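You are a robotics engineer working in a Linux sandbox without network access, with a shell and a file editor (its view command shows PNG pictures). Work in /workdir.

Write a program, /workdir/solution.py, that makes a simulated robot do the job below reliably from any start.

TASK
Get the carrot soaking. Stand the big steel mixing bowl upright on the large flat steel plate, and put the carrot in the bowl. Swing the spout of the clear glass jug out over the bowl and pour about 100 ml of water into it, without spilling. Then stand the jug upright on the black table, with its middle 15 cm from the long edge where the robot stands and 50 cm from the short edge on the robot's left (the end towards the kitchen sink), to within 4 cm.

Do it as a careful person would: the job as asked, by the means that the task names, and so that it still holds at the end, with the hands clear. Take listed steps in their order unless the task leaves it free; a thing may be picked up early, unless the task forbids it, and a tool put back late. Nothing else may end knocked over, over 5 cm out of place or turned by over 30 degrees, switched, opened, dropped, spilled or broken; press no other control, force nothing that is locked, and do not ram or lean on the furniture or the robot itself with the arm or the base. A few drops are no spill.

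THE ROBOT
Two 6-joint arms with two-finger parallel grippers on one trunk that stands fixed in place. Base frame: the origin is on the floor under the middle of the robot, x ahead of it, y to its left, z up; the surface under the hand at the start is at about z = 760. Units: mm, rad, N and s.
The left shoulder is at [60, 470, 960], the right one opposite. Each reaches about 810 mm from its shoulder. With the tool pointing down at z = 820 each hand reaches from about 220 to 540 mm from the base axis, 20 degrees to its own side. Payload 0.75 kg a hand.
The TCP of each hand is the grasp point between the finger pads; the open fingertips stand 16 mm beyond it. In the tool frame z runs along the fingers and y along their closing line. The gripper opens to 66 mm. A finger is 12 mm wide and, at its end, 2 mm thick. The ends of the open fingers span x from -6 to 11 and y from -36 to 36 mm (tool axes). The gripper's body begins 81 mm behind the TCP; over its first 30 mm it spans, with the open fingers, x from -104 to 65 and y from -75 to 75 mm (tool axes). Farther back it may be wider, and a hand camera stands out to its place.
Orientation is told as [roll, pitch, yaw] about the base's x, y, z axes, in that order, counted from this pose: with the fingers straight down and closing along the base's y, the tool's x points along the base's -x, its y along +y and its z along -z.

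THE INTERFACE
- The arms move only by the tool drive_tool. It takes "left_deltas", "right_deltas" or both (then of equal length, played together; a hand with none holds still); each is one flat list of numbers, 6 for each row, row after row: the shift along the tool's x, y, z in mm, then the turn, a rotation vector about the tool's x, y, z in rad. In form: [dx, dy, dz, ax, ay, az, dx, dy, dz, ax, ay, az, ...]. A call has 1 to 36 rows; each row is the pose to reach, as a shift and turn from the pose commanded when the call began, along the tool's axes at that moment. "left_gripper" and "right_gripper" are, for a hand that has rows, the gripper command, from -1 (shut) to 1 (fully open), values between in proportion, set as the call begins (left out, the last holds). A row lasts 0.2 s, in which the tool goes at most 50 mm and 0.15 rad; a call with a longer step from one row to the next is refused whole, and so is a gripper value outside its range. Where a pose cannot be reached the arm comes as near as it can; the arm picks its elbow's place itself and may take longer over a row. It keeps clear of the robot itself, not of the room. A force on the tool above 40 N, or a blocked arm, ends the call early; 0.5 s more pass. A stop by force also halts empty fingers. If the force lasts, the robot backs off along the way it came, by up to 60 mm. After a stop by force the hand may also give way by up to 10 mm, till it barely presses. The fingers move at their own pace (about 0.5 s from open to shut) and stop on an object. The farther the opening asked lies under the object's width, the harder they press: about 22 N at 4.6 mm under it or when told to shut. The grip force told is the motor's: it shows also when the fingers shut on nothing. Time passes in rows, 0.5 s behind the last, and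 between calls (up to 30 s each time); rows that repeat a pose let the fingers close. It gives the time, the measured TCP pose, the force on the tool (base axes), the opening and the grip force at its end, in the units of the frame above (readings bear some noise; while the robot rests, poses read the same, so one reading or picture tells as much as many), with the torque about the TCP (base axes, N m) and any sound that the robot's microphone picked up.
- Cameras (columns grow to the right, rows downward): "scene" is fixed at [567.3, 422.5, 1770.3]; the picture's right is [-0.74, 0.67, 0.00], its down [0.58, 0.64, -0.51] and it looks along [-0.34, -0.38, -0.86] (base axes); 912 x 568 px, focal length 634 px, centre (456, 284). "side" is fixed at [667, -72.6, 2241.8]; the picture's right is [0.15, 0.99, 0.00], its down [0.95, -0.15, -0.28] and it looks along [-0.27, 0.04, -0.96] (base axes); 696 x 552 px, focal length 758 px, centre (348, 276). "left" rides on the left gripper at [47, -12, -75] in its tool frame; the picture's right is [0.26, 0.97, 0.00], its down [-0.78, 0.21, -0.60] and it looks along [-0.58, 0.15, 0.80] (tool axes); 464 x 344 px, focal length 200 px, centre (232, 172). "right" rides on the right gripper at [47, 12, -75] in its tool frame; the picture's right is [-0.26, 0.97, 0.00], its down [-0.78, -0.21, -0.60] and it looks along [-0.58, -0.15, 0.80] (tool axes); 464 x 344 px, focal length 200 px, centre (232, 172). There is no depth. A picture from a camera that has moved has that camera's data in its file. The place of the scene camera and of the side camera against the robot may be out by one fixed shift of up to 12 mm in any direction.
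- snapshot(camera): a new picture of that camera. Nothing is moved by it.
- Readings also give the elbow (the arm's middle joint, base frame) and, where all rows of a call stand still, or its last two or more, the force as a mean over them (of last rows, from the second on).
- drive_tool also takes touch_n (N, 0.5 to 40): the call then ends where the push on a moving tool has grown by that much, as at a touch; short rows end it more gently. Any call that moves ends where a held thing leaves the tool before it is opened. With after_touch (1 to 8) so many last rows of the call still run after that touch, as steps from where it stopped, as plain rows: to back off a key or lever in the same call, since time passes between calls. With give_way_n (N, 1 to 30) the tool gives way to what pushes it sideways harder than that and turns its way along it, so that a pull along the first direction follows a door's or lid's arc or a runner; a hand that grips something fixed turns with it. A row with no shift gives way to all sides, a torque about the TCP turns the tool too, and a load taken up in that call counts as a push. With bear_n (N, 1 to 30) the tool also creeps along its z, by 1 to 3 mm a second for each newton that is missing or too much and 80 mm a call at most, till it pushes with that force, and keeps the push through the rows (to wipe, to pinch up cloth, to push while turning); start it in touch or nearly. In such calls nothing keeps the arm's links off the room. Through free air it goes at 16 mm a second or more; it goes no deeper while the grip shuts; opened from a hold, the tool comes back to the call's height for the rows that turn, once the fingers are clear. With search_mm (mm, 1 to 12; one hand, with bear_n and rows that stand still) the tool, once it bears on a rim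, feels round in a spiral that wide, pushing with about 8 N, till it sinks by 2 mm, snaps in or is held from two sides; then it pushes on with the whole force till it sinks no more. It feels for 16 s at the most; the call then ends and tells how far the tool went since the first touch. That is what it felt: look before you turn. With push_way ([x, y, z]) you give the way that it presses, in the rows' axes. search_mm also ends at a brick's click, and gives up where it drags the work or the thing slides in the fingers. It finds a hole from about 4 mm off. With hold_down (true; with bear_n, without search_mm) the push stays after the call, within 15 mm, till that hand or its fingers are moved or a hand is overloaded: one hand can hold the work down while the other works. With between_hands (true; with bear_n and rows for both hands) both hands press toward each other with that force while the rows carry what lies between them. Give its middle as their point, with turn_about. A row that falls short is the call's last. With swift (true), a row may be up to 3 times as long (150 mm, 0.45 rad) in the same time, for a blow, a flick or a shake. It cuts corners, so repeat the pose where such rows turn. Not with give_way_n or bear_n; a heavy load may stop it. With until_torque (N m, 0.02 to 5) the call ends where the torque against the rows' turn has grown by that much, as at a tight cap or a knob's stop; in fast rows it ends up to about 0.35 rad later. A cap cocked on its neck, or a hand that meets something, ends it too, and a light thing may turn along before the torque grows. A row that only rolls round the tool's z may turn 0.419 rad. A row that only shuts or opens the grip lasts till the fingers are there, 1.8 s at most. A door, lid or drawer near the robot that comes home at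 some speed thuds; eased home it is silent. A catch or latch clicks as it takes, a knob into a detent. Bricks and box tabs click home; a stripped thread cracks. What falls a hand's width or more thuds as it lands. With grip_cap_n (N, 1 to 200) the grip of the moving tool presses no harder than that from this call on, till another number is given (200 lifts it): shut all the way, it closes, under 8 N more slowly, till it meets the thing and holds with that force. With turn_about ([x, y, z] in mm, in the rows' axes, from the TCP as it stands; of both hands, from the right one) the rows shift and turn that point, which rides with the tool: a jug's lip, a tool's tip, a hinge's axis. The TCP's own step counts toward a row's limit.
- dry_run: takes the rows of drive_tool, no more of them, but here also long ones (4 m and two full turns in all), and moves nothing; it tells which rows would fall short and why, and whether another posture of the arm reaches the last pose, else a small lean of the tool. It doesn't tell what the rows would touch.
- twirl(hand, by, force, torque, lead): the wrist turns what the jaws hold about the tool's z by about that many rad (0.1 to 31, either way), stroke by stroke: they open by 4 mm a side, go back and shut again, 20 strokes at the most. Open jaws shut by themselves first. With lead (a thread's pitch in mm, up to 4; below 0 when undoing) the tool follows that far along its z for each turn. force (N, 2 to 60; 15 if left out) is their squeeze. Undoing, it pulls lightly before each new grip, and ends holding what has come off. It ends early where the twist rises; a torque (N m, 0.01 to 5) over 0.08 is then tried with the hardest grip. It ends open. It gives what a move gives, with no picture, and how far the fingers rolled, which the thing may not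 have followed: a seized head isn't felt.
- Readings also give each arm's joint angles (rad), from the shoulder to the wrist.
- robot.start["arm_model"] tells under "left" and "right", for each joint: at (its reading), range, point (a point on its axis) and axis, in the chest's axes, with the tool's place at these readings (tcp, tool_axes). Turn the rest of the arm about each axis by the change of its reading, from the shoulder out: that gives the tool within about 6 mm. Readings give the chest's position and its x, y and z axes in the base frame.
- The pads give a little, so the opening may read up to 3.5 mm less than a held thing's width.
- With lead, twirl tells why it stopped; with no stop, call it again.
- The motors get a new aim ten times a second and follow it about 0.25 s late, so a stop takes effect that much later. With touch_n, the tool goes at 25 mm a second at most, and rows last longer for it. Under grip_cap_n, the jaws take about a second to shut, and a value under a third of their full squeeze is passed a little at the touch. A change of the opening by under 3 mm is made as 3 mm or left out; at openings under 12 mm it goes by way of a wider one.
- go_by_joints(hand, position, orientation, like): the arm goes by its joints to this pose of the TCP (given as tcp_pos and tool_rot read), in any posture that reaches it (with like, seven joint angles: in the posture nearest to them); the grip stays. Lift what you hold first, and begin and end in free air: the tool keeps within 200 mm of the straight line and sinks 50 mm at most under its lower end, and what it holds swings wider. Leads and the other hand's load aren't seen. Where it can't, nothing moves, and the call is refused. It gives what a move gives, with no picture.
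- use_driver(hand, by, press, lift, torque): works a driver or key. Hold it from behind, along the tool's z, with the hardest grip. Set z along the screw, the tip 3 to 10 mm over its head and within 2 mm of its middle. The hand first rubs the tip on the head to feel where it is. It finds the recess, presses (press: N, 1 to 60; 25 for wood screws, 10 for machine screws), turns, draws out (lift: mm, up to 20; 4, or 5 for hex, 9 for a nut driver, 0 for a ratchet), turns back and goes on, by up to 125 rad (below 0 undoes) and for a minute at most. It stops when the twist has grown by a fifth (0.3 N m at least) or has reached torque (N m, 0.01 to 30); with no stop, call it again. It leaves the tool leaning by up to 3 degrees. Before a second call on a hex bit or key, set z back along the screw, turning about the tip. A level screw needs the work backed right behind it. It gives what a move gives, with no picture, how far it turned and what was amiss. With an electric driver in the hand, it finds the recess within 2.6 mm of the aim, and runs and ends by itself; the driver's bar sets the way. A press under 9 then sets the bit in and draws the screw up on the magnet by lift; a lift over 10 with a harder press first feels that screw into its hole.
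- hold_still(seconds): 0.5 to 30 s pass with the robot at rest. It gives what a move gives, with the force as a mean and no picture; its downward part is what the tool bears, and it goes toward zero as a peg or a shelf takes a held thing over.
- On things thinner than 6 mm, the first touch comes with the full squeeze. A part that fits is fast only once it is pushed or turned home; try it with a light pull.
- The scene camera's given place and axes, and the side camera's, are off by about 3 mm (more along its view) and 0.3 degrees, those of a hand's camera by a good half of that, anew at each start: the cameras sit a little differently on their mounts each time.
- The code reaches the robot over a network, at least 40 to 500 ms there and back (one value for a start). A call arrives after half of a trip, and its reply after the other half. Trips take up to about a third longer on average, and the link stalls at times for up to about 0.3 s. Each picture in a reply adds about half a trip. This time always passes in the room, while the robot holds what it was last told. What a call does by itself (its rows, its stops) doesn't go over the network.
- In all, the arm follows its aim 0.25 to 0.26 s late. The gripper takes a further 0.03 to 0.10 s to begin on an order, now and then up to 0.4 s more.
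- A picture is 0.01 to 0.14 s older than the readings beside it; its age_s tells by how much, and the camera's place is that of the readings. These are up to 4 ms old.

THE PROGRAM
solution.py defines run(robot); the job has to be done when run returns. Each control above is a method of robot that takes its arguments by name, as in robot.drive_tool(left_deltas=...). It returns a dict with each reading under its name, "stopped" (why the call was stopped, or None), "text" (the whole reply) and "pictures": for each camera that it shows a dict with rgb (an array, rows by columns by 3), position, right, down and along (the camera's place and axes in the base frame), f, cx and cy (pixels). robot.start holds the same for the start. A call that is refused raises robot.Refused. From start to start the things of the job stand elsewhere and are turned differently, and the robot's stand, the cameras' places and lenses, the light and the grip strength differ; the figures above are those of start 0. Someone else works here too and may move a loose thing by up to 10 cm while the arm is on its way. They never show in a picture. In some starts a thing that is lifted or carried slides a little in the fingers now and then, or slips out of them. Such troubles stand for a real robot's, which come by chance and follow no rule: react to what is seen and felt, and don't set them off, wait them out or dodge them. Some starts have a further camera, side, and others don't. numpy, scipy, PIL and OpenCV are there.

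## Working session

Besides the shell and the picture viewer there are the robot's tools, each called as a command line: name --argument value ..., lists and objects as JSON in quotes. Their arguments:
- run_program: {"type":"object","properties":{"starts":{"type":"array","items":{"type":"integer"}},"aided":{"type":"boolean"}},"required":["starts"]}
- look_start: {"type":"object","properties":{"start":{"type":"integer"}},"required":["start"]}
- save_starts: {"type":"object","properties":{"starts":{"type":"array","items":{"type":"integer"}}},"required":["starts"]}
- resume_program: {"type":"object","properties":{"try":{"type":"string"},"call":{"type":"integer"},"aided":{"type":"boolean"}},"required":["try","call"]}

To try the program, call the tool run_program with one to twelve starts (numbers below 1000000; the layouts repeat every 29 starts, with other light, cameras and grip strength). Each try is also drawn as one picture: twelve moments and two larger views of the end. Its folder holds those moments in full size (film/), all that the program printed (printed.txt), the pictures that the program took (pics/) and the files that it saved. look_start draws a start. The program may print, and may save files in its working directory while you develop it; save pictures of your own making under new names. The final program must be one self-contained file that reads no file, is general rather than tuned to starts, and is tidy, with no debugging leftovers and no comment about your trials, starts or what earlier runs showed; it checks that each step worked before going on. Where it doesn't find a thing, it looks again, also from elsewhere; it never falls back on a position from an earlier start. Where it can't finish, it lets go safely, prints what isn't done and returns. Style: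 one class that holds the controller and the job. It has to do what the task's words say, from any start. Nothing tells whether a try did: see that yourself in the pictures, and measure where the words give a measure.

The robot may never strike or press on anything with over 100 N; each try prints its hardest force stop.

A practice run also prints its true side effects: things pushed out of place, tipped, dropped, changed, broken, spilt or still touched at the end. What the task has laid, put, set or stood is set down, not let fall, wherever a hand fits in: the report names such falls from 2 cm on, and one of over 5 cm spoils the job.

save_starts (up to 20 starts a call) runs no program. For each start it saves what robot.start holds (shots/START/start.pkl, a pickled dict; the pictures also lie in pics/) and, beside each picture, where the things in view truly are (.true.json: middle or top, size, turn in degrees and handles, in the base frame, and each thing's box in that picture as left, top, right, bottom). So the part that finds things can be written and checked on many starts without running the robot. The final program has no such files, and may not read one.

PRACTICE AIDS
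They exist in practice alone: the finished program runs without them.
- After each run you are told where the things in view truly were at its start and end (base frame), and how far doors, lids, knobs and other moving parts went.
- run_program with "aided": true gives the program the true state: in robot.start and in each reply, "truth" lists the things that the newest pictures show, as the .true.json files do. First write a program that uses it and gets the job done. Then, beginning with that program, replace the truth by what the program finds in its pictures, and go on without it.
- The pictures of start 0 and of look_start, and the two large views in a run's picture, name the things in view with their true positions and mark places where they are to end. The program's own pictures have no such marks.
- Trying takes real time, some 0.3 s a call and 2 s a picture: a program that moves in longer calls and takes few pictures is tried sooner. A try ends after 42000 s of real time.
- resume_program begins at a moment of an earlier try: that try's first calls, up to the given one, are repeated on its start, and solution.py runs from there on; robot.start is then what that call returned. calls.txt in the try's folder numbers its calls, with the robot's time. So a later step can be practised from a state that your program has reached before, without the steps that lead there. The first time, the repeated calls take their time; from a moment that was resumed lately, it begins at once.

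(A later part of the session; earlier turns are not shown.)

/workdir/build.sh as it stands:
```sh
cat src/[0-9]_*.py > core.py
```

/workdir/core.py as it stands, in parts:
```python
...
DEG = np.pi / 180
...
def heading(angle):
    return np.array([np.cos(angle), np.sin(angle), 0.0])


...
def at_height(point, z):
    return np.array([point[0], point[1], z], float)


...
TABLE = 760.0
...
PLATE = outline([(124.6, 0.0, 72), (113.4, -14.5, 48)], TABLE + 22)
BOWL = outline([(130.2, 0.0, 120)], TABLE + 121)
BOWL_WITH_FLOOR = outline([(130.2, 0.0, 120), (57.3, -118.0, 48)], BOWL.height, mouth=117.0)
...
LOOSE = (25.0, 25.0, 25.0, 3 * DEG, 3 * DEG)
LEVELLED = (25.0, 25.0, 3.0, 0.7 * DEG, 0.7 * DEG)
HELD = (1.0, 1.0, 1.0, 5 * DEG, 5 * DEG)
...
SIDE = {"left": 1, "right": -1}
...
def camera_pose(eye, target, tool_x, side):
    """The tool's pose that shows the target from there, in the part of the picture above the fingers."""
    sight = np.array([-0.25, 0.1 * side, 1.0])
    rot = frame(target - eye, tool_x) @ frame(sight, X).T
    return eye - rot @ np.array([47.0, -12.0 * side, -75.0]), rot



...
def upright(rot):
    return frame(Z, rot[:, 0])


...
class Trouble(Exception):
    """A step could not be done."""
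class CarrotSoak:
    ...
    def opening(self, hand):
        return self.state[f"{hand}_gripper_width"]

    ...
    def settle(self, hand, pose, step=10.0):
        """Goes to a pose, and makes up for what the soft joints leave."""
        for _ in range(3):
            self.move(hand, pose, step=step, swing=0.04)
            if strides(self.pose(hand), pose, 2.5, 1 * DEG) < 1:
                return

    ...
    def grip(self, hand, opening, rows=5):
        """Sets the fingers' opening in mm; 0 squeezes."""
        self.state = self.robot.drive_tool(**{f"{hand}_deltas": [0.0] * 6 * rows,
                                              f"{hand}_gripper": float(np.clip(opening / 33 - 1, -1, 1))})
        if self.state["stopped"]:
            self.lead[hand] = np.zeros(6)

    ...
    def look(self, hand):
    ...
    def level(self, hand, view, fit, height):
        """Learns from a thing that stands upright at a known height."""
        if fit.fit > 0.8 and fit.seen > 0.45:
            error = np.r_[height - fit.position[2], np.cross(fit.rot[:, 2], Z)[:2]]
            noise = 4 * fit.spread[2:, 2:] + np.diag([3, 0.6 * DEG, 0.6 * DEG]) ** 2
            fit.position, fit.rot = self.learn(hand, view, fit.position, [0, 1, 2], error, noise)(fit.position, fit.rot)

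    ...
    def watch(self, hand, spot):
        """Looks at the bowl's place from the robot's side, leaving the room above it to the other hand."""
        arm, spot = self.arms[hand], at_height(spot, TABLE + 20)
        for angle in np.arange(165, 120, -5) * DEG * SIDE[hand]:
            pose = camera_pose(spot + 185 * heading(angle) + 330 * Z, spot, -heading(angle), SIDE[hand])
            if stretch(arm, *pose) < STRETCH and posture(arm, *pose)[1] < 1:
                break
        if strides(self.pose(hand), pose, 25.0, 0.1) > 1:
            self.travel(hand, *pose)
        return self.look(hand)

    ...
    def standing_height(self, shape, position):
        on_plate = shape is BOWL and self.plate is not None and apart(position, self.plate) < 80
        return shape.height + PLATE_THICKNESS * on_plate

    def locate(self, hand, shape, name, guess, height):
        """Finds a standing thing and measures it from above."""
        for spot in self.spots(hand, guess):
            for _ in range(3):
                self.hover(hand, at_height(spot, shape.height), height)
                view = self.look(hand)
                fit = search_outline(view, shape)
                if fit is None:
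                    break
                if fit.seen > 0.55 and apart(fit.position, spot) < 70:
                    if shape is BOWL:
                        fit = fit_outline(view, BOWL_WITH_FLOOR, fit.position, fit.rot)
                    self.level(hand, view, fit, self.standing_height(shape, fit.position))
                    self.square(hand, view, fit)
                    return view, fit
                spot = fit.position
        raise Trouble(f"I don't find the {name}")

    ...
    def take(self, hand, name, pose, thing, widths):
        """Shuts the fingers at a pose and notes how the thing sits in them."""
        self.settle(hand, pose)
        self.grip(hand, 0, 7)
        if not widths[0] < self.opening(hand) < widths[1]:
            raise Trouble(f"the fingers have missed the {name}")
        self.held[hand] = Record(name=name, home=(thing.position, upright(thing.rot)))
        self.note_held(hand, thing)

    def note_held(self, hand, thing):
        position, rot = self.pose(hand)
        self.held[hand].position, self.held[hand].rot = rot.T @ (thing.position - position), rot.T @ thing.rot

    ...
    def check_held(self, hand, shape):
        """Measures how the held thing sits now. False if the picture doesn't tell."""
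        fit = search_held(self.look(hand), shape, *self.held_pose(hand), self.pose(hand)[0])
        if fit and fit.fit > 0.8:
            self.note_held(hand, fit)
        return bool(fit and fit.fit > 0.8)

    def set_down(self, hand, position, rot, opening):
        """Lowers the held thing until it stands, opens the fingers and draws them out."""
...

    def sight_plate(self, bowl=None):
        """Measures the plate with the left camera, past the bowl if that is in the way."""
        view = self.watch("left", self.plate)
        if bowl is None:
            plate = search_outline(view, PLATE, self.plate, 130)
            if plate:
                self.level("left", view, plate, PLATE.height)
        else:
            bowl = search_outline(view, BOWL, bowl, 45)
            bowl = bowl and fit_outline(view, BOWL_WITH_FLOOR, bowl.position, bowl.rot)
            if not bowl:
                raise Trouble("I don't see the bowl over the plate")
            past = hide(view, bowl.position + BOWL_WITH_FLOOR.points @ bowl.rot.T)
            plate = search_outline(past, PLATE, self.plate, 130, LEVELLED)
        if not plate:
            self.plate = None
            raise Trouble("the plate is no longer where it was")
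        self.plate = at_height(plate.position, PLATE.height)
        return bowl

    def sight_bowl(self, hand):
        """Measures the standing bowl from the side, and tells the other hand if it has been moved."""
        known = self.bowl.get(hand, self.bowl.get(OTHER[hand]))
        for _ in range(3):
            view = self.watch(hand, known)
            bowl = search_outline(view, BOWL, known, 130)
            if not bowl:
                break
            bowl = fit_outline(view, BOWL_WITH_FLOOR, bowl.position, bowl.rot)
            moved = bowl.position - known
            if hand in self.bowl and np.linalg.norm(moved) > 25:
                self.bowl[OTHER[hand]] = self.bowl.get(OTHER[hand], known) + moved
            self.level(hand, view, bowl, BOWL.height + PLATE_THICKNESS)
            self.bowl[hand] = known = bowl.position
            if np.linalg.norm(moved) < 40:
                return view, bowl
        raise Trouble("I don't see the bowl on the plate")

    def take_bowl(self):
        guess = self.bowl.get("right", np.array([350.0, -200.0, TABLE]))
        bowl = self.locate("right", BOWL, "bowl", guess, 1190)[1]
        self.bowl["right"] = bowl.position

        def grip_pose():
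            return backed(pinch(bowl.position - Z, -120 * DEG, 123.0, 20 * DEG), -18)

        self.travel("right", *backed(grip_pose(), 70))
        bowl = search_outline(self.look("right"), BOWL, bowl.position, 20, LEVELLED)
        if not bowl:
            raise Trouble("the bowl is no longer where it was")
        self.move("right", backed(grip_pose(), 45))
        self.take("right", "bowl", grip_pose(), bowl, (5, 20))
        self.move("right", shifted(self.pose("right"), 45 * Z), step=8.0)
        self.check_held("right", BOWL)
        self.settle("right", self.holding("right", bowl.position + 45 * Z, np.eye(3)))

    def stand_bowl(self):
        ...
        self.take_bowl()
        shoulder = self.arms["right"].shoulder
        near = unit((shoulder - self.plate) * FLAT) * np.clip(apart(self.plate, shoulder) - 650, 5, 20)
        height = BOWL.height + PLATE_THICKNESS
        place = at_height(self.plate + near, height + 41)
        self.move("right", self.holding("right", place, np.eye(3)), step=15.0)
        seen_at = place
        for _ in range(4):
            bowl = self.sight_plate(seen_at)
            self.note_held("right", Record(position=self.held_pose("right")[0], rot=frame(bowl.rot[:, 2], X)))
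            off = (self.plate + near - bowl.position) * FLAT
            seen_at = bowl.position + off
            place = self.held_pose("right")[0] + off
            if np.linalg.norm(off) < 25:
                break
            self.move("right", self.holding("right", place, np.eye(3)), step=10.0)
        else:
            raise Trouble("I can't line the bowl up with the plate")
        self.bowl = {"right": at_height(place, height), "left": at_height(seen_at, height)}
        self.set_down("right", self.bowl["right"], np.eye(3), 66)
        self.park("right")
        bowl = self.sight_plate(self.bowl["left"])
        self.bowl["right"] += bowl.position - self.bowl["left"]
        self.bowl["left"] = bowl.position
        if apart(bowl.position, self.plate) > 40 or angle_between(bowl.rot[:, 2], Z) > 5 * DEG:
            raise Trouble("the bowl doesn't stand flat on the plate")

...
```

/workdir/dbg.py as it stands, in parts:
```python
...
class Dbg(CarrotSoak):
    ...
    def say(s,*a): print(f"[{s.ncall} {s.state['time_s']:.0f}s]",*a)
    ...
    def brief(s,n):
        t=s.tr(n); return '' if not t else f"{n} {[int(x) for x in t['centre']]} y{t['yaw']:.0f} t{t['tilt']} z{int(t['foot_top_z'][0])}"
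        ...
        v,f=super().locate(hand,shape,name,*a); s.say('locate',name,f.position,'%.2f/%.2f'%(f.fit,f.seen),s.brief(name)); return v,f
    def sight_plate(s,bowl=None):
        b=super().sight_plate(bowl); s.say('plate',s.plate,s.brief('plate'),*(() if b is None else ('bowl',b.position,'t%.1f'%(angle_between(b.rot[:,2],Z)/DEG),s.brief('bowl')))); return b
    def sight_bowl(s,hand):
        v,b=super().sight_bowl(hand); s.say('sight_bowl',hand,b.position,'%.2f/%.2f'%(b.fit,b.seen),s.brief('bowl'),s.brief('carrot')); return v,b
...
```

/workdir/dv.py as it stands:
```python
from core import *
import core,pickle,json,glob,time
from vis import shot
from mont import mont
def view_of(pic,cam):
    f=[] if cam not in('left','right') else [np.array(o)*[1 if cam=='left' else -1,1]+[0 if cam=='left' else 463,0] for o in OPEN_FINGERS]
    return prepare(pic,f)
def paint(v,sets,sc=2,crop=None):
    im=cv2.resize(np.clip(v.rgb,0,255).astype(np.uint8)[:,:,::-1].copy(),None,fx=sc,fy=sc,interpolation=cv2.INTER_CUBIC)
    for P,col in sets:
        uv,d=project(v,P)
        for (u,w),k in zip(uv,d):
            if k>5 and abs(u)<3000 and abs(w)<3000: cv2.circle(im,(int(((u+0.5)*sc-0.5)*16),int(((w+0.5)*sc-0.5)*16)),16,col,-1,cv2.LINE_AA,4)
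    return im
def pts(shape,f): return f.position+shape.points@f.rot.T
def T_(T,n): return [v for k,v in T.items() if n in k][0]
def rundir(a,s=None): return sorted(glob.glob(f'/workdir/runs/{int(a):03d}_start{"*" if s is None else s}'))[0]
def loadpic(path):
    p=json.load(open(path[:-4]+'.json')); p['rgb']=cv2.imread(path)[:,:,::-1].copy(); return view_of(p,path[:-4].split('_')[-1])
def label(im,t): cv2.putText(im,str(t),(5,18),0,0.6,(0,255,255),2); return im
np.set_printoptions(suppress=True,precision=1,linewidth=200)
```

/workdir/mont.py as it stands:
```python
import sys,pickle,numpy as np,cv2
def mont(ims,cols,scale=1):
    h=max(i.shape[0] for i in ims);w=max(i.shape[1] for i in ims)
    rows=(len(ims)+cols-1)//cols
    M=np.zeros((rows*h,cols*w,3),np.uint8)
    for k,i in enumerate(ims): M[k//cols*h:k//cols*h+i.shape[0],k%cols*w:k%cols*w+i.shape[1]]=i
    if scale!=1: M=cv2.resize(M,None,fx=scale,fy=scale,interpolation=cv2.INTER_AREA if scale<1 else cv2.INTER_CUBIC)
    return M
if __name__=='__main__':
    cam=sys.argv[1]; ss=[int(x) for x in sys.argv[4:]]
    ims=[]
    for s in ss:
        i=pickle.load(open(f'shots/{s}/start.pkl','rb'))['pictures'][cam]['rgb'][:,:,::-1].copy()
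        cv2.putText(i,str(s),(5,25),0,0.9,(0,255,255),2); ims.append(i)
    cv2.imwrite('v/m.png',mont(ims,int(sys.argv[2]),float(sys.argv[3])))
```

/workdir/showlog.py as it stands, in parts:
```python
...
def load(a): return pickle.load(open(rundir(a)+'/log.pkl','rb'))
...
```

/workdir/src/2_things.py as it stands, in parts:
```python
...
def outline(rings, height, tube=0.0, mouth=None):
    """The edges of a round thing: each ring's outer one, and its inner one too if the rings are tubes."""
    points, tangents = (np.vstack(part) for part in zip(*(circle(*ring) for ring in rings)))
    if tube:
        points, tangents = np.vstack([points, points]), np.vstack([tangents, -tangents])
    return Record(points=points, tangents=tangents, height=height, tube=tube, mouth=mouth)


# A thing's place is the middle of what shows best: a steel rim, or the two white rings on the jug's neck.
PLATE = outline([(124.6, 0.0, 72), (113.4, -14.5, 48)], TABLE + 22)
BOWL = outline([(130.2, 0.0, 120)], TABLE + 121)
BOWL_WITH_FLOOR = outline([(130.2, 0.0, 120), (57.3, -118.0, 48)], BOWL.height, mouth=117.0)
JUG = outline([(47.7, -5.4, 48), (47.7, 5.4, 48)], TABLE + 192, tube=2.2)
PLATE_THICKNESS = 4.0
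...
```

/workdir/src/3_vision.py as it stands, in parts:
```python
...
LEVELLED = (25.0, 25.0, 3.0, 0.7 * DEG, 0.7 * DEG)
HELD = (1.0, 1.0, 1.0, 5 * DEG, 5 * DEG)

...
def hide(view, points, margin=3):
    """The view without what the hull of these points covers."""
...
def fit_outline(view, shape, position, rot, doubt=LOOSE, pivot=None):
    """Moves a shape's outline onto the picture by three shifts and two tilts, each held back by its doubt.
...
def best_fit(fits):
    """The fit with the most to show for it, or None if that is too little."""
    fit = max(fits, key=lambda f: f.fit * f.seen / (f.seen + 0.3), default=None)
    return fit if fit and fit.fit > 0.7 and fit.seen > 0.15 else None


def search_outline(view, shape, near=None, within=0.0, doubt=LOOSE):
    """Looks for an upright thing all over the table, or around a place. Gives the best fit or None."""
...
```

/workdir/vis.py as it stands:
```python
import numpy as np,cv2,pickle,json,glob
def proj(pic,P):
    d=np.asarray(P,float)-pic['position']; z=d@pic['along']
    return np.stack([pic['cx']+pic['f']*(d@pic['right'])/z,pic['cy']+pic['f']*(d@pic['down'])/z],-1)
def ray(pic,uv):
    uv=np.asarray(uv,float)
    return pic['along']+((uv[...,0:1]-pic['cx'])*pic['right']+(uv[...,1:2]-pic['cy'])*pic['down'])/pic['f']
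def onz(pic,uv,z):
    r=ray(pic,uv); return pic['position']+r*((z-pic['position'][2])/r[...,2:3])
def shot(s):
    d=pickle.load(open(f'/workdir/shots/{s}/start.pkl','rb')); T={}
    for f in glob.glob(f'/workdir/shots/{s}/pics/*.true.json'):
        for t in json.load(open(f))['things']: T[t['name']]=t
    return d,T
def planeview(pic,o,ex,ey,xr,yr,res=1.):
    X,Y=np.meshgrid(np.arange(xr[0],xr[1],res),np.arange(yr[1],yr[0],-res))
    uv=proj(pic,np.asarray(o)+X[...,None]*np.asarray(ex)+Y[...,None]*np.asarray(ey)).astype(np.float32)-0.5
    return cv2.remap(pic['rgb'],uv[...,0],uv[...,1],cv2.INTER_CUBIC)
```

```bash
cd /workdir && cat >> dv.py <<'E'
def getlog(n,s=None):
    L=pickle.load(open(rundir(n,s)+'/log.pkl','rb'))
    for e in L:
        v=e['v']; v.rgb=v.rgb.astype(np.float32); v.grey=cv2.GaussianBlur(v.rgb.mean(2),(0,0),0.6)
    return L
def show(n,s,idx=None,cols=4,sc=1,out='v/m.png'):
    L=getlog(n,s); ims=[]
    for k in (idx if idx is not None else range(len(L))):
        if k>=len(L): break
        e=L[k]; im=paint(e['v'],[],sc); m=cv2.resize(e['v'].free,None,fx=sc,fy=sc,interpolation=0)
        cv2.drawContours(im,cv2.findContours(m,cv2.RETR_LIST,cv2.CHAIN_APPROX_SIMPLE)[0],-1,(0,160,0),1)
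        ims.append(label(im,f"{k%len(L)} [{e['n']}] {e['hand'][0]} {e['by'][:30]}"))
    cv2.imwrite(out,mont(ims,cols))
E
cat > sh.py <<'E'
import sys
from dv import *
a=sys.argv; idx=None
if len(a)>3:
    idx=[]
    for x in a[3:]: idx+= list(range(*map(int,x.split(':')))) if ':' in x else [int(x)]
show(int(a[1]),int(a[2]),idx)
E
python sh.py 16 0 0:8
```

```text
(no output)
```

View /workdir/v/m.png

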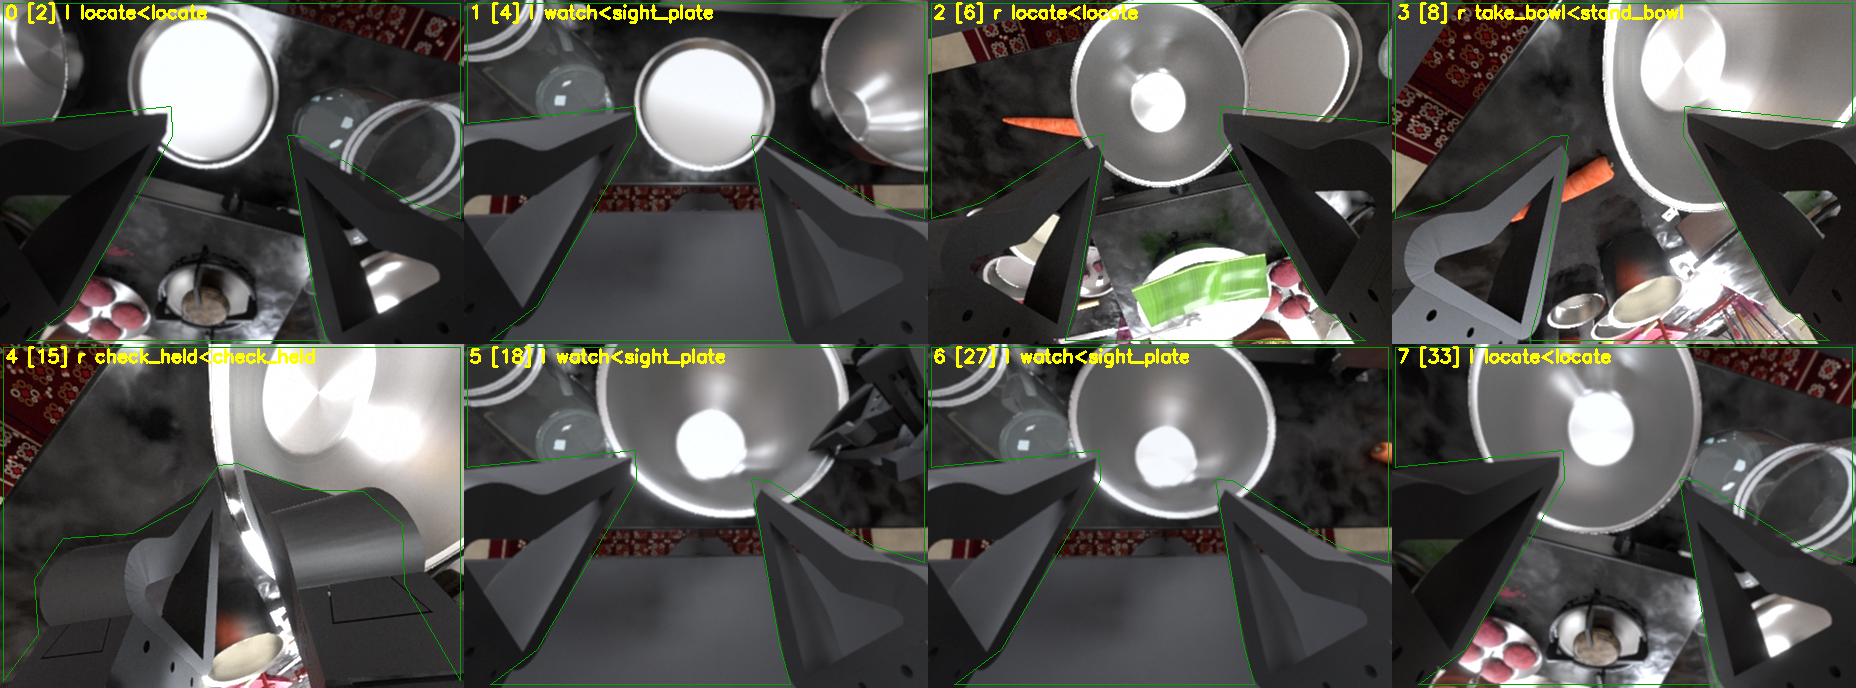

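```bash
cd /workdir && cat > a12.py <<'E'
from dv import *
L=getlog(16,0); ims=[]
e=L[2]; v=e['v']; f=search_outline(v,BOWL_WITH_FLOOR); print('hover',f.position,f.fit,f.seen,f.rot[:,2]/DEG)
e=L[3]; v=e['v']; print(e['pose'][0])
for sh,dz in ((BOWL,LEVELLED),(BOWL_WITH_FLOOR,LEVELLED),(BOWL_WITH_FLOOR,LOOSE)):
    f=search_outline(v,sh,np.array([364.3,-188.3,881.4]),20,dz); print(f.position,f.fit,f.seen,f.rot[:,2]/DEG,np.sqrt(np.diag(f.spread)))
    ims.append(paint(v,[(pts(BOWL_WITH_FLOOR,f),(0,0,255))],2))
e=L[4]; v=e['v']; p,R=e['pose']; hp,hr=e['held']['right']
fs=[fit_outline(v,BOWL_WITH_FLOOR,hp+d,hr,LOOSE) for d in np.mgrid[-10:11:5,-10:11:5,-10:11:10].reshape(3,-1).T]; f=best_fit(fs); print(R.T@(f.position-p),R.T@f.rot[:,2]/DEG,f.fit,f.seen, R.T@(hp-p))
ims.append(paint(v,[(pts(BOWL_WITH_FLOOR,f),(0,0,255))],2))
cv2.imwrite('v/m.png',mont(ims,2))
E
python a12.py; grep -n "123" prep.py | head
```

```text
hover [ 370.8 -191.4  880.5] 0.8088235294117647 0.8095238095238095 [-1.9  1.2 57.3]
[ 293.2 -309.2  931.1]
[ 370.6 -198.1  886.4] 1.0 0.30833333333333335 [-0.8 -0.7 57.3] [1.  0.4 1.5 0.  0. ]
[ 369.3 -197.8  888. ] 0.8780487804878049 0.4880952380952381 [ 0.1 -0.6 57.3] [0.4 0.3 0.5 0.  0. ]
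[ 369.3 -197.8  888.2] 0.8795180722891566 0.49404761904761907 [ 0.1 -0.7 57.3] [0.4 0.3 0.5 0.  0. ]
[  8.8 124.5  22. ] [ -1.3  18.8 -54.1] 0.7777777777777778 0.26785714285714285 [  2.8 111.1  26. ]
6:        return C+u*123+Z*120+z*18,YZ(-u,z)
```

View /workdir/v/m.png

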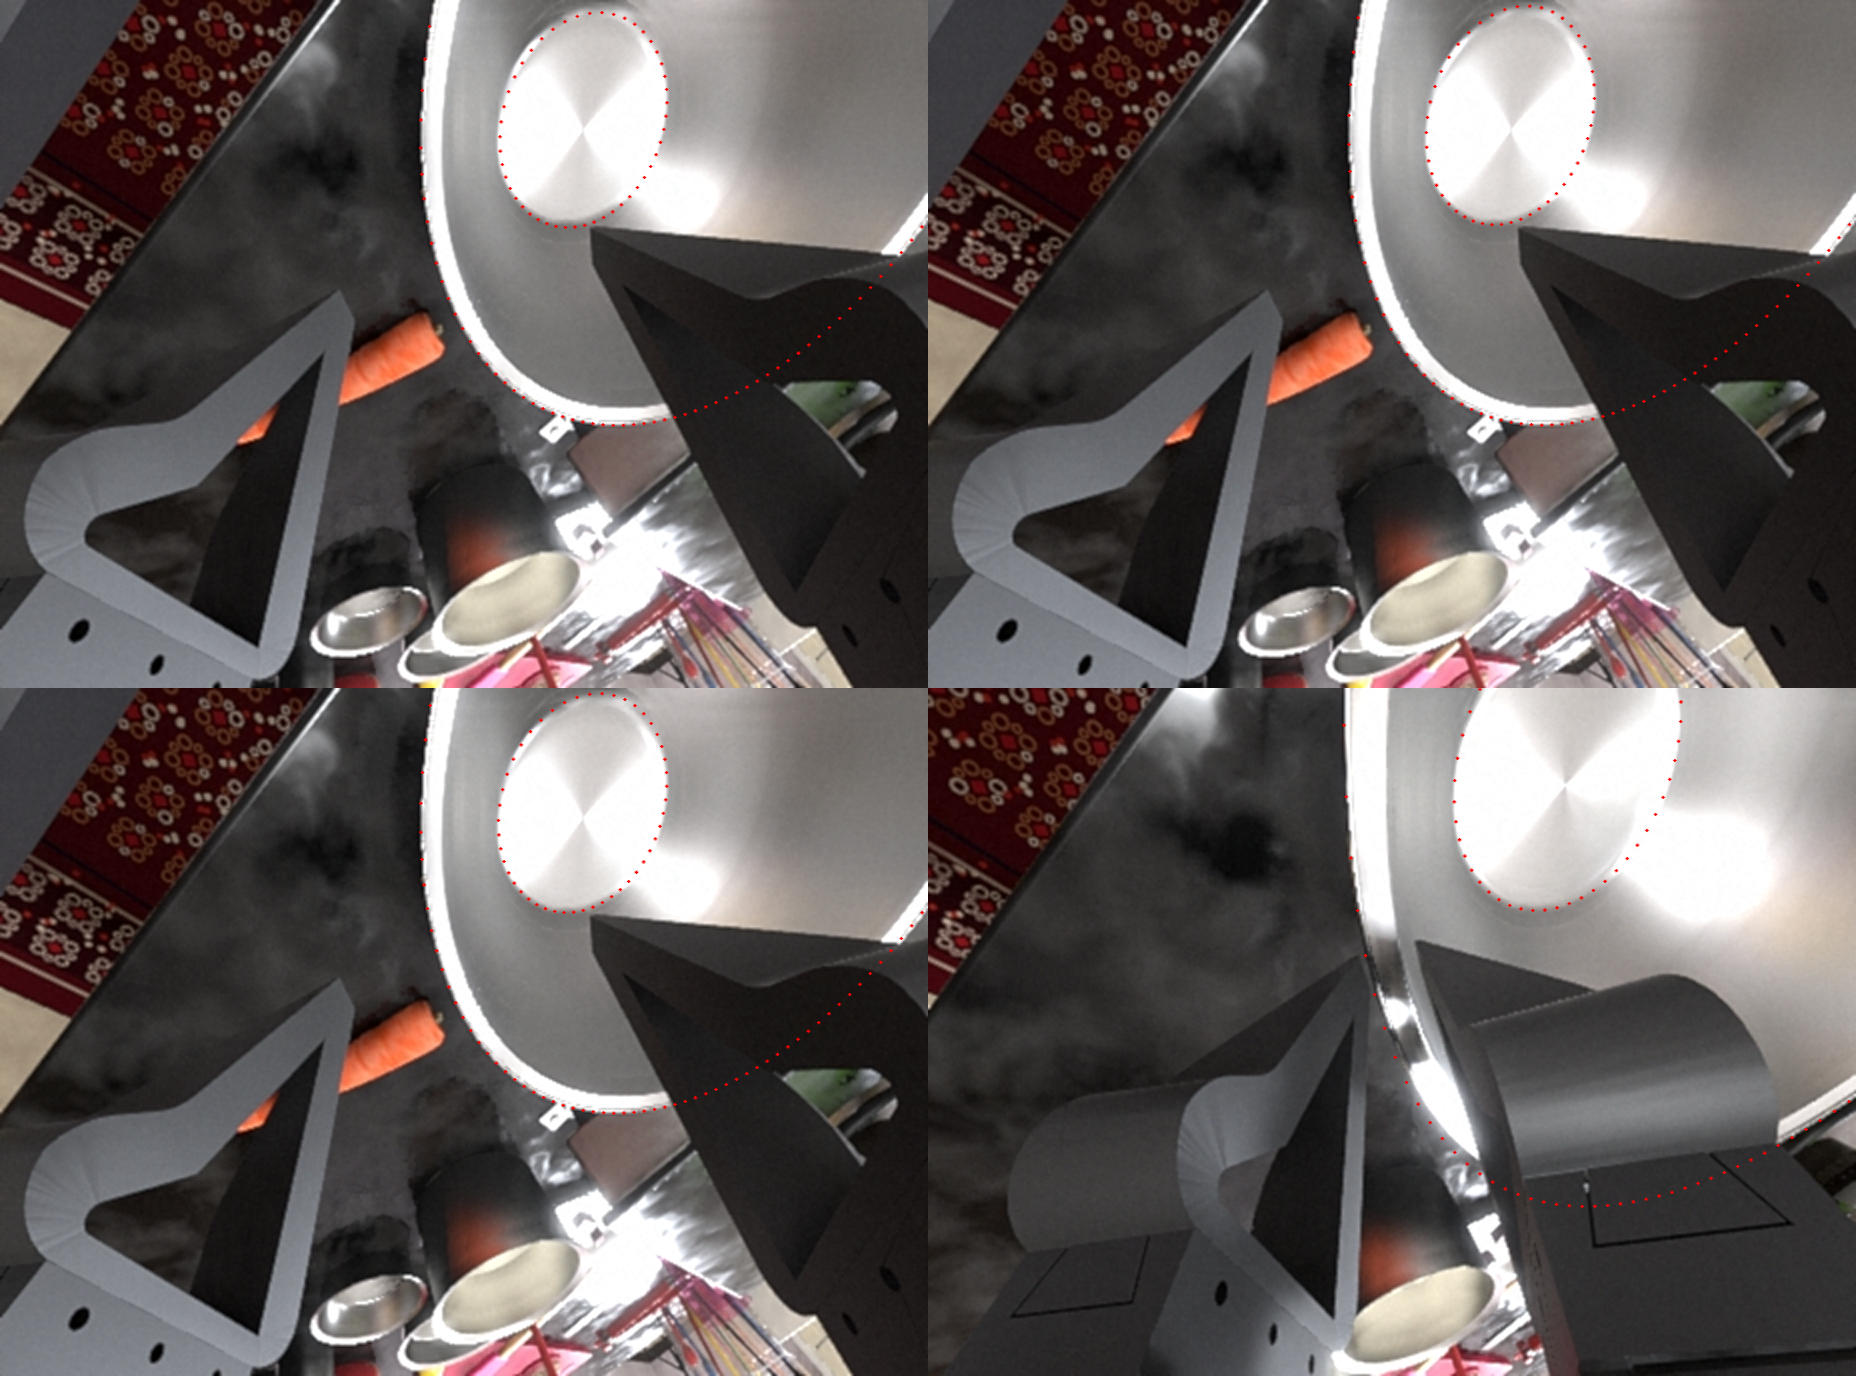

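```bash
cd /workdir && cat > ed.py <<'E'
def sub(f,a,b,n=1):
    p=[x for x in __import__('glob').glob('/workdir/src/*.py') if x.split('/')[-1].startswith(str(f))][0]; s=open(p).read()
    assert s.count(a)>=1,('missing',a)
    assert n==0 or s.count(a)==n,('count',s.count(a),a)
    open(p,'w').write(s.replace(a,b))
def cut(f,a,b,new):
    p=[x for x in __import__('glob').glob('/workdir/src/*.py') if x.split('/')[-1].startswith(str(f))][0]; s=open(p).read()
    i=s.index(a); j=s.index(b,i) if b else len(s); open(p,'w').write(s[:i]+new+s[j:])
E
python - <<'E'
from ed import *
sub(2,'''BOWL = outline([(130.2, 0.0, 120)], TABLE + 121)
BOWL_WITH_FLOOR = outline([(130.2, 0.0, 120), (57.3, -118.0, 48)], BOWL.height, mouth=117.0)
''','''BOWL = outline([(130.2, 0.0, 120), (57.3, -118.0, 48)], TABLE + 121, mouth=117.0)
''')
sub(3,"HELD = (1.0, 1.0, 1.0,","HELD = (1.5, 1.5, 1.5,")
sub(5,'''                    if shape is BOWL:
                        fit = fit_outline(view, BOWL_WITH_FLOOR, fit.position, fit.rot)
''','')
sub(5,'''        arm, spot = self.arms[hand], at_height(spot, TABLE + 20)
        for angle in np.arange(165, 120, -5) * DEG * SIDE[hand]:
            pose = camera_pose(spot + 185 * heading(angle) + 330 * Z, spot, -heading(angle), SIDE[hand])
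''','''        arm, spot = self.arms[hand], at_height(spot, TABLE + 60)
        away = 255 if hand == "left" else 215
        for angle in np.arange(165, 120, -5) * DEG * SIDE[hand]:
            pose = camera_pose(spot + away * heading(angle) + 290 * Z, spot, -heading(angle), SIDE[hand])
''')
sub(5,'''        self.settle(hand, pose)
        self.grip(hand, 0, 7)
        if not widths[0] < self.opening(hand) < widths[1]:
            raise Trouble(f"the fingers have missed the {name}")
        self.held[hand] = Record(name=name, home=(thing.position, upright(thing.rot)))
        self.note_held(hand, thing)

    def note_held(self, hand, thing):
        position, rot = self.pose(hand)
''','''        self.settle(hand, pose)
        self.grip(hand, 0, 7)
        if not widths[0] < self.opening(hand) < widths[1]:
            raise Trouble(f"the fingers have missed the {name}")
        self.held[hand] = Record(name=name, home=(thing.position, upright(thing.rot)))
        self.note_held(hand, thing, pose)

    def note_held(self, hand, thing, pose=None):
        position, rot = pose or self.pose(hand)
''')
sub(6,'''            bowl = bowl and fit_outline(view, BOWL_WITH_FLOOR, bowl.position, bowl.rot)
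''','')
sub(6,"BOWL_WITH_FLOOR.points","BOWL.points")
sub(6,'''            bowl = fit_outline(view, BOWL_WITH_FLOOR, bowl.position, bowl.rot)
''','')
sub(6,"-120 * DEG, 123.0,","-120 * DEG, 131.0,")
sub(6,'''        bowl = search_outline(self.look("right"), BOWL, bowl.position, 20, LEVELLED)
        if not bowl:
            raise Trouble("the bowl is no longer where it was")
''','''        view = self.look("right")
        bowl = search_outline(view, BOWL, bowl.position, 20)
        if not bowl:
            raise Trouble("the bowl is no longer where it was")
        self.level("right", view, bowl, self.standing_height(BOWL, bowl.position))
''')
sub(6,'''        self.bowl = {"right": at_height(place, height), "left": at_height(seen_at, height)}
''','''        self.bowl = {"right": place - (seen_at[2] - height) * Z, "left": at_height(seen_at, height)}
''')
sub(5,"fit.seen > 0.45","fit.seen > 0.4")
E
sh build.sh
```

```text
(no output)
```

run_program --starts '[0]' --aided true

```text
start 0: the program ran to its end; ended at 176 s after 95 calls; force stops 0; side effects: none; picture: runs/017_start0/film.png
truly, at the start (base frame, mm): steel mixing bowl middle [360.0, -200.0, 822.0], turned 90.0 degrees; large steel plate middle [370.0, 70.0, 772.0], turned 90.0 degrees; carrot middle [352.0, -434.0, 776.0], turned 73.0 degrees; glass jug middle [386.0, 285.0, 873.0], turned -180.0 degrees; black glass table top [350.0, -100.0, 760.0], turned 90.0 degrees; small burner knob middle [510.0, 163.0, 843.0], turned to 0.0 degrees (shut 0.0, open 160.0); big burner knob middle [510.0, -197.0, 843.0], turned to 0.0 degrees (shut 0.0, open 160.0); banana leaf middle [659.0, -197.0, 950.0], its own corners [[721.0, -299.0, 954.0], [702.0, -86.0, 955.0], [598.0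, -95.0, 959.0], [616.0, -308.0, 958.0]], 100% lying open; white plate middle [685.0, -197.0, 944.0], turned 90.0 degrees
truly, at the end (base frame, mm): steel mixing bowl middle [368.0, 71.0, 826.0], turned 90.0 degrees; large steel plate middle [371.0, 74.0, 772.0], turned 90.0 degrees; carrot middle [352.0, -434.0, 776.0], turned 73.0 degrees; glass jug middle [386.0, 285.0, 873.0], turned -180.0 degrees; black glass table top [350.0, -100.0, 760.0], turned 90.0 degrees; cauliflower middle [330.0, 615.0, 826.0], turned 90.0 degrees; idli pot lid middle [578.0, 470.0, 909.0], turned 90.0 degrees; batter tub middle [555.0, -475.0, 813.0], turned 90.0 degrees; idli pot middle [578.0, 470.0, 821.0], turned 118.0 degrees
truly, parts that move: small burner knob turns from 0 (shut) to 160 (open) degrees: 0 at the start, 0 to 0 on the way, 0 at the end; big burner knob turns from 0 (shut) to 160 (open) degrees: 0 at the start, 0 to 0 on the way, 0 at the end
[2 2s] locate plate [372.2  63.5 783.2] 0.92/0.88 plate [370, 70, 772] y90 t0 z760
[4 9s] plate [355.4  64.3 782. ] plate [370, 70, 772] y90 t0 z760
[6 11s] locate bowl [ 363.9 -189.2  881.3] 0.85/0.81 bowl [360, -200, 822] y90 t0 z760
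[13 23s] take bowl right err [1.  0.3 1.1] w 14.7 F 21.8 [ 362.7 -200.2  883.7] 0 bowl [358, -196, 824] y92 t0 z761
[15 24s] held False [ -0.  123.4  25.9] [ -0.   19.6 -53.8] tilt 0.4 [ 363.2 -199.7  925.8] bowl [358, -197, 864] y92 t1 z800
[18 30s] plate [357.2  64.  782. ] plate [370, 70, 772] y90 t0 z760 bowl [342.1  51.1 923. ] t2.2 bowl [353, 55, 864] y91 t2 z796
Trying to stand the bowl on the plate: the plate is no longer where it was.
Trying to stand the bowl on the plate: I don't find the plate.
Trying to stand the bowl on the plate: I don't find the plate.
Trying to stand the bowl on the plate: I don't find the plate.
Trying to stand the bowl on the plate: I don't find the plate.
Trying to stand the bowl on the plate: I don't find the plate.
Not done: stand the bowl on the plate, put the carrot in the bowl, find the jug's place, pour the water, stand the jug at its place.
```

```bash
cd /workdir && cat > a12.py <<'E'
from dv import *
L=getlog(17,0); ims=[]
P=np.array([355.4,64.3,782])
for k in (1,5,6):
    e=L[k]; v=e['v']; sets=[(P+PLATE.points,(0,255,0))]
    if k>1:
        b=search_outline(v,BOWL,np.array([350,60,923 if k==5 else 885.]),45); print(b.position,b.fit,b.seen); sets.append((pts(BOWL,b),(0,0,255)))
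        past=hide(v,pts(BOWL,b)); f=fit_outline(past,PLATE,P,np.eye(3),LEVELLED); print('plate',f.position,f.fit,f.seen)
    ims.append(paint(v,sets,2))
e=L[4]; v=e['v']; p,R=e['pose']; hp,hr=e['held']['right']
f=fit_outline(v,BOWL,hp,hr,HELD,p); print(R.T@(f.position-p),R.T@f.rot[:,2]/DEG,f.fit,f.seen, R.T@(hp-p))
ims.append(paint(v,[(pts(BOWL,f),(0,0,255))],2))
cv2.imwrite('v/m.png',mont(ims,2))
E
python a12.py
```

```text
[342.1  51.1 923. ] 0.8560606060606061 0.8571428571428571
plate [357.3  64.  780.4] 0.7083333333333334 0.4
[356.5  65.3 887. ] 0.948051948051948 0.9702380952380952
plate [358.3  68.6 782.2] 0.6904761904761905 0.35
[  1.7 123.9  25.8] [ -0.9  20.  -53.7] 0.7333333333333333 0.27976190476190477 [  0.  123.4  25.9]
```

View /workdir/v/m.png

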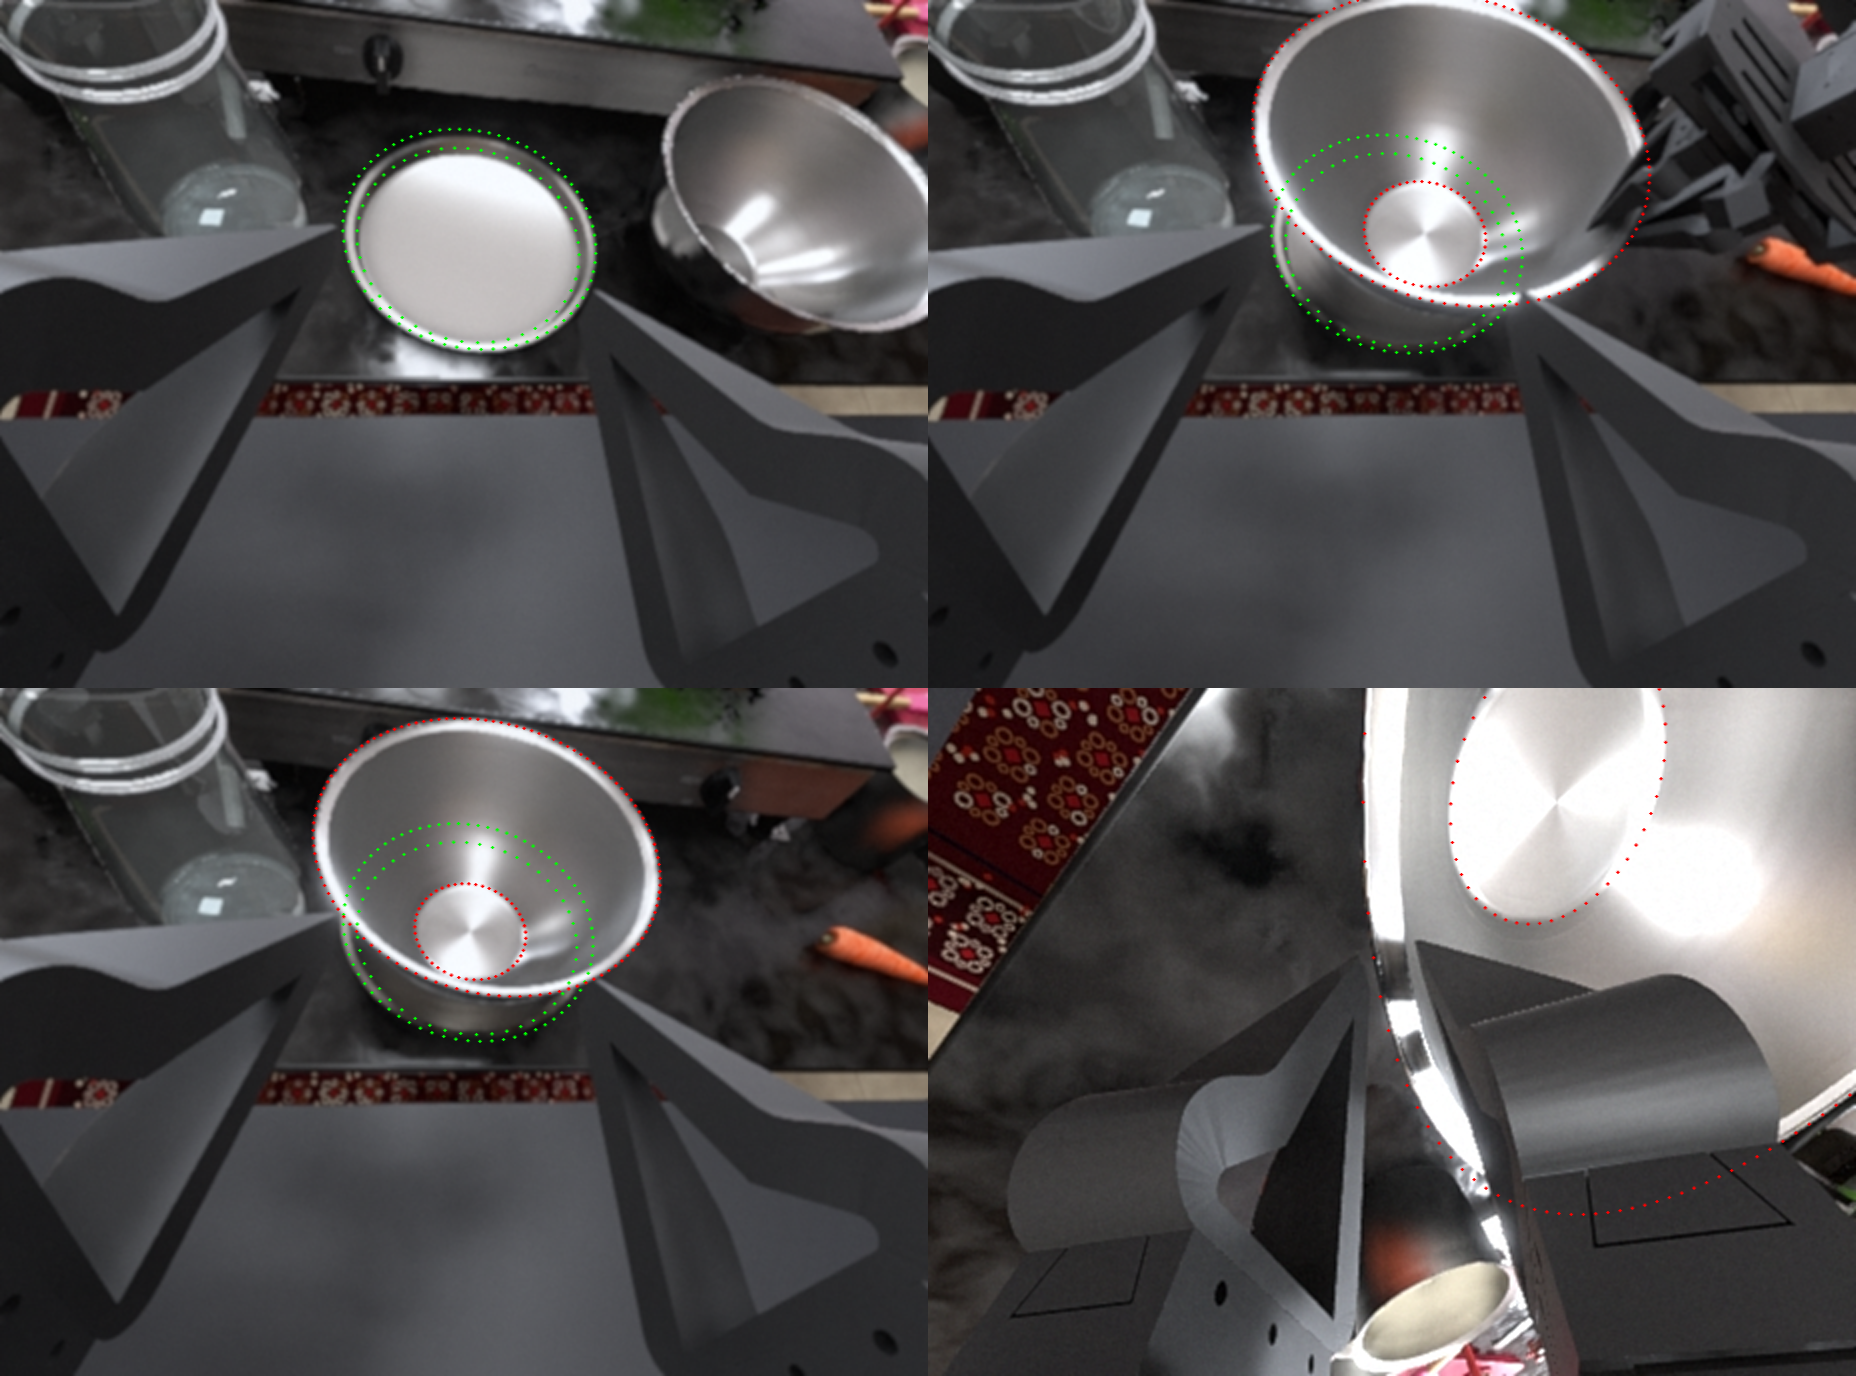

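```bash
cd /workdir && python - <<'E'
from ed import *
sub(2,"(113.4, -14.5, 48)], TABLE + 22)","(113.4, -14.5, 48)], TABLE + 22, mouth=116.0)")
sub(5,'''        if fit and fit.fit > 0.8:
            self.note_held(hand, fit)
        return bool(fit and fit.fit > 0.8)
''','''        if fit:
            self.note_held(hand, fit)
        return bool(fit)
''')
sub(3,"fit.fit > 0.7 and","fit.fit > 0.68 and")
cut(6,"    def sight_plate(","    def sight_bowl(",'''    def sight_plate(self, bowl=None):
        """Measures the plate with the left camera, and the bowl if it is over it. Gives both fits."""
        view = self.watch("left", self.plate)
        if bowl is None:
            plate = search_outline(view, PLATE, self.plate, 130)
            if plate:
                self.level("left", view, plate, PLATE.height)
        else:
            bowl = search_outline(view, BOWL, bowl, 60)
            if not bowl:
                raise Trouble("I don't see the bowl over the plate")
            past = hide(view, bowl.position + BOWL.points @ bowl.rot.T)
            plate = search_outline(past, PLATE, self.plate, 130, LEVELLED)
        if plate:
            self.plate = at_height(plate.position, PLATE.height)
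        return plate, bowl

''')
sub(6,'''            bowl = self.sight_plate(seen_at)
''','''            plate, bowl = self.sight_plate(seen_at)
            if not plate:
                self.plate = None
                raise Trouble("the plate is no longer where it was")
''')
sub(6,'''bowl = self.sight_plate(self.bowl["left"])''','''bowl = self.sight_plate(self.bowl["left"])[1]''')
s=open('dbg.py').read()
s=s.replace("b=super().sight_plate(bowl); s.say('plate',s.plate,","p,b=super().sight_plate(bowl); s.say('plate',s.plate,p and '%.2f/%.2f'%(p.fit,p.seen),").replace("s.brief('bowl')))); return b","s.brief('bowl')))); return p,b")
open('dbg.py','w').write(s)
E
sh build.sh; python a12.py
```

```text
[342.1  51.1 923. ] 0.8560606060606061 0.8571428571428571
plate [357.5  64.  780.9] 0.8888888888888888 0.4
[356.5  65.3 887. ] 0.948051948051948 0.9702380952380952
plate [358.5  68.5 782.3] 0.7241379310344828 0.35
[  1.7 123.9  25.8] [ -0.9  20.  -53.7] 0.7333333333333333 0.27976190476190477 [  0.  123.4  25.9]
```

run_program --starts '[0]' --aided true

```text
start 0: the program ran to its end; ended at 380 s after 187 calls; force stops 10, the hardest at 40 N; side effects: cauliflower was pushed out of place; thali was pushed out of place; thali is still touched; picture: runs/018_start0/film.png
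truly, at the start (base frame, mm): steel mixing bowl middle [360.0, -200.0, 822.0], turned 90.0 degrees; large steel plate middle [370.0, 70.0, 772.0], turned 90.0 degrees; carrot middle [352.0, -434.0, 776.0], turned 73.0 degrees; glass jug middle [386.0, 285.0, 873.0], turned -180.0 degrees; black glass table top [350.0, -100.0, 760.0], turned 90.0 degrees; small burner knob middle [510.0, 163.0, 843.0], turned to 0.0 degrees (shut 0.0, open 160.0); big burner knob middle [510.0, -197.0, 843.0], turned to 0.0 degrees (shut 0.0, open 160.0); banana leaf middle [659.0, -197.0, 950.0], its own corners [[721.0, -299.0, 954.0], [702.0, -86.0, 955.0], [598.0, -95.0, 959.0], [616.0, -308.0, 958.0]], 100% lying open; white plate middle [685.0, -197.0, 944.0], turned 90.0 degrees
truly, at the end (base frame, mm): steel mixing bowl middle [294.0, 459.0, 827.0], turned 151.0 degrees; large steel plate middle [299.0, 448.0, 772.0], turned 117.0 degrees; carrot middle [289.0, 478.0, 809.0], turned -58.0 degrees; glass jug middle [369.0, 273.0, 873.0], turned -174.0 degrees; black glass table top [350.0, -100.0, 760.0], turned 90.0 degrees; cauliflower middle [318.0, 642.0, 826.0], turned 55.0 degrees; idli pot lid middle [578.0, 470.0, 909.0], turned 90.0 degrees; batter tub middle [555.0, -475.0, 813.0], turned 90.0 degrees; idli pot middle [578.0, 470.0, 821.0], turned 118.0 degrees; idli dish middle [545.0, -625.0, 778.0], turned 90.0 degrees; big burner knob middle [510.0, -197.0, 843.0], turned to 0.0 degrees (shut 0.0, open 160.0)
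truly, parts that move: small burner knob turns from 0 (shut) to 160 (open) degrees: 0 at the start, 0 to 0 on the way, 0 at the end; big burner knob turns from 0 (shut) to 160 (open) degrees: 0 at the start, 0 to 0 on the way, 0 at the end

[128 220s] STOP drive_tool stopped in row 11 (left hand): the force on the tool passed its limit at 40 N (the readings are from after the stop); the commanded pose is now the measured one
Trying to pour the water: the left hand is held up: stopped in row 11 (left hand): the force on the tool passed its limit at 40 N (the readings are from after the stop); the commanded pose is now the measured one.
[131 231s] STOP drive_tool stopped in row 8 (left hand): the force on the tool passed its limit at 40 N (the readings are from after the stop); the commanded pose is now the measured one
[132 233s] STOP drive_tool stopped in row 10 (left hand): the force on the tool passed its limit at 40 N (the readings are from after the stop); the commanded pose is now the measured one
[133 236s] STOP drive_tool stopped in row 14 (left hand): the force on the tool passed its limit at 40 N (the readings are from after the stop); the commanded pose is now the measured one
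Trouble while letting go: the left hand is held up: stopped in row 14 (left hand): the force on the tool passed its limit at 40 N (the readings are from after the stop); the commanded pose is now the measured one.
[134 239s] STOP drive_tool stopped in row 4 (left hand): the force on the tool passed its limit at 40 N (the readings are from after the stop); the commanded pose is now the measured one
[135 241s] STOP drive_tool stopped in row 4 (left hand): the force on the tool passed its limit at 40 N (the readings are from after the stop); the commanded pose is now the measured one
Trying to pour the water: I don't see the bowl on the plate.
[144 275s] STOP drive_tool stopped in row 4 (left hand): the force on the tool passed its limit at 40 N (the readings are from after the stop); the commanded pose is now the measured one
[147 280s] STOP drive_tool stopped in row 4 (left hand): the force on the tool passed its limit at 40 N (the readings are from after the stop); the commanded pose is now the measured one
Trouble while letting go: the left hand is held up: stopped in row 4 (left hand): the force on the tool passed its limit at 40 N (the readings are from after the stop); the commanded pose is now the measured one.
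Trying to pour the water: I don't see the bowl on the plate.
Trying to pour the water: I don't see the bowl on the plate.
Trying to pour the water: I don't see the bowl on the plate.
Trying to pour the water: I don't see the bowl on the plate.
Not done: pour the water, stand the jug at its place.
```

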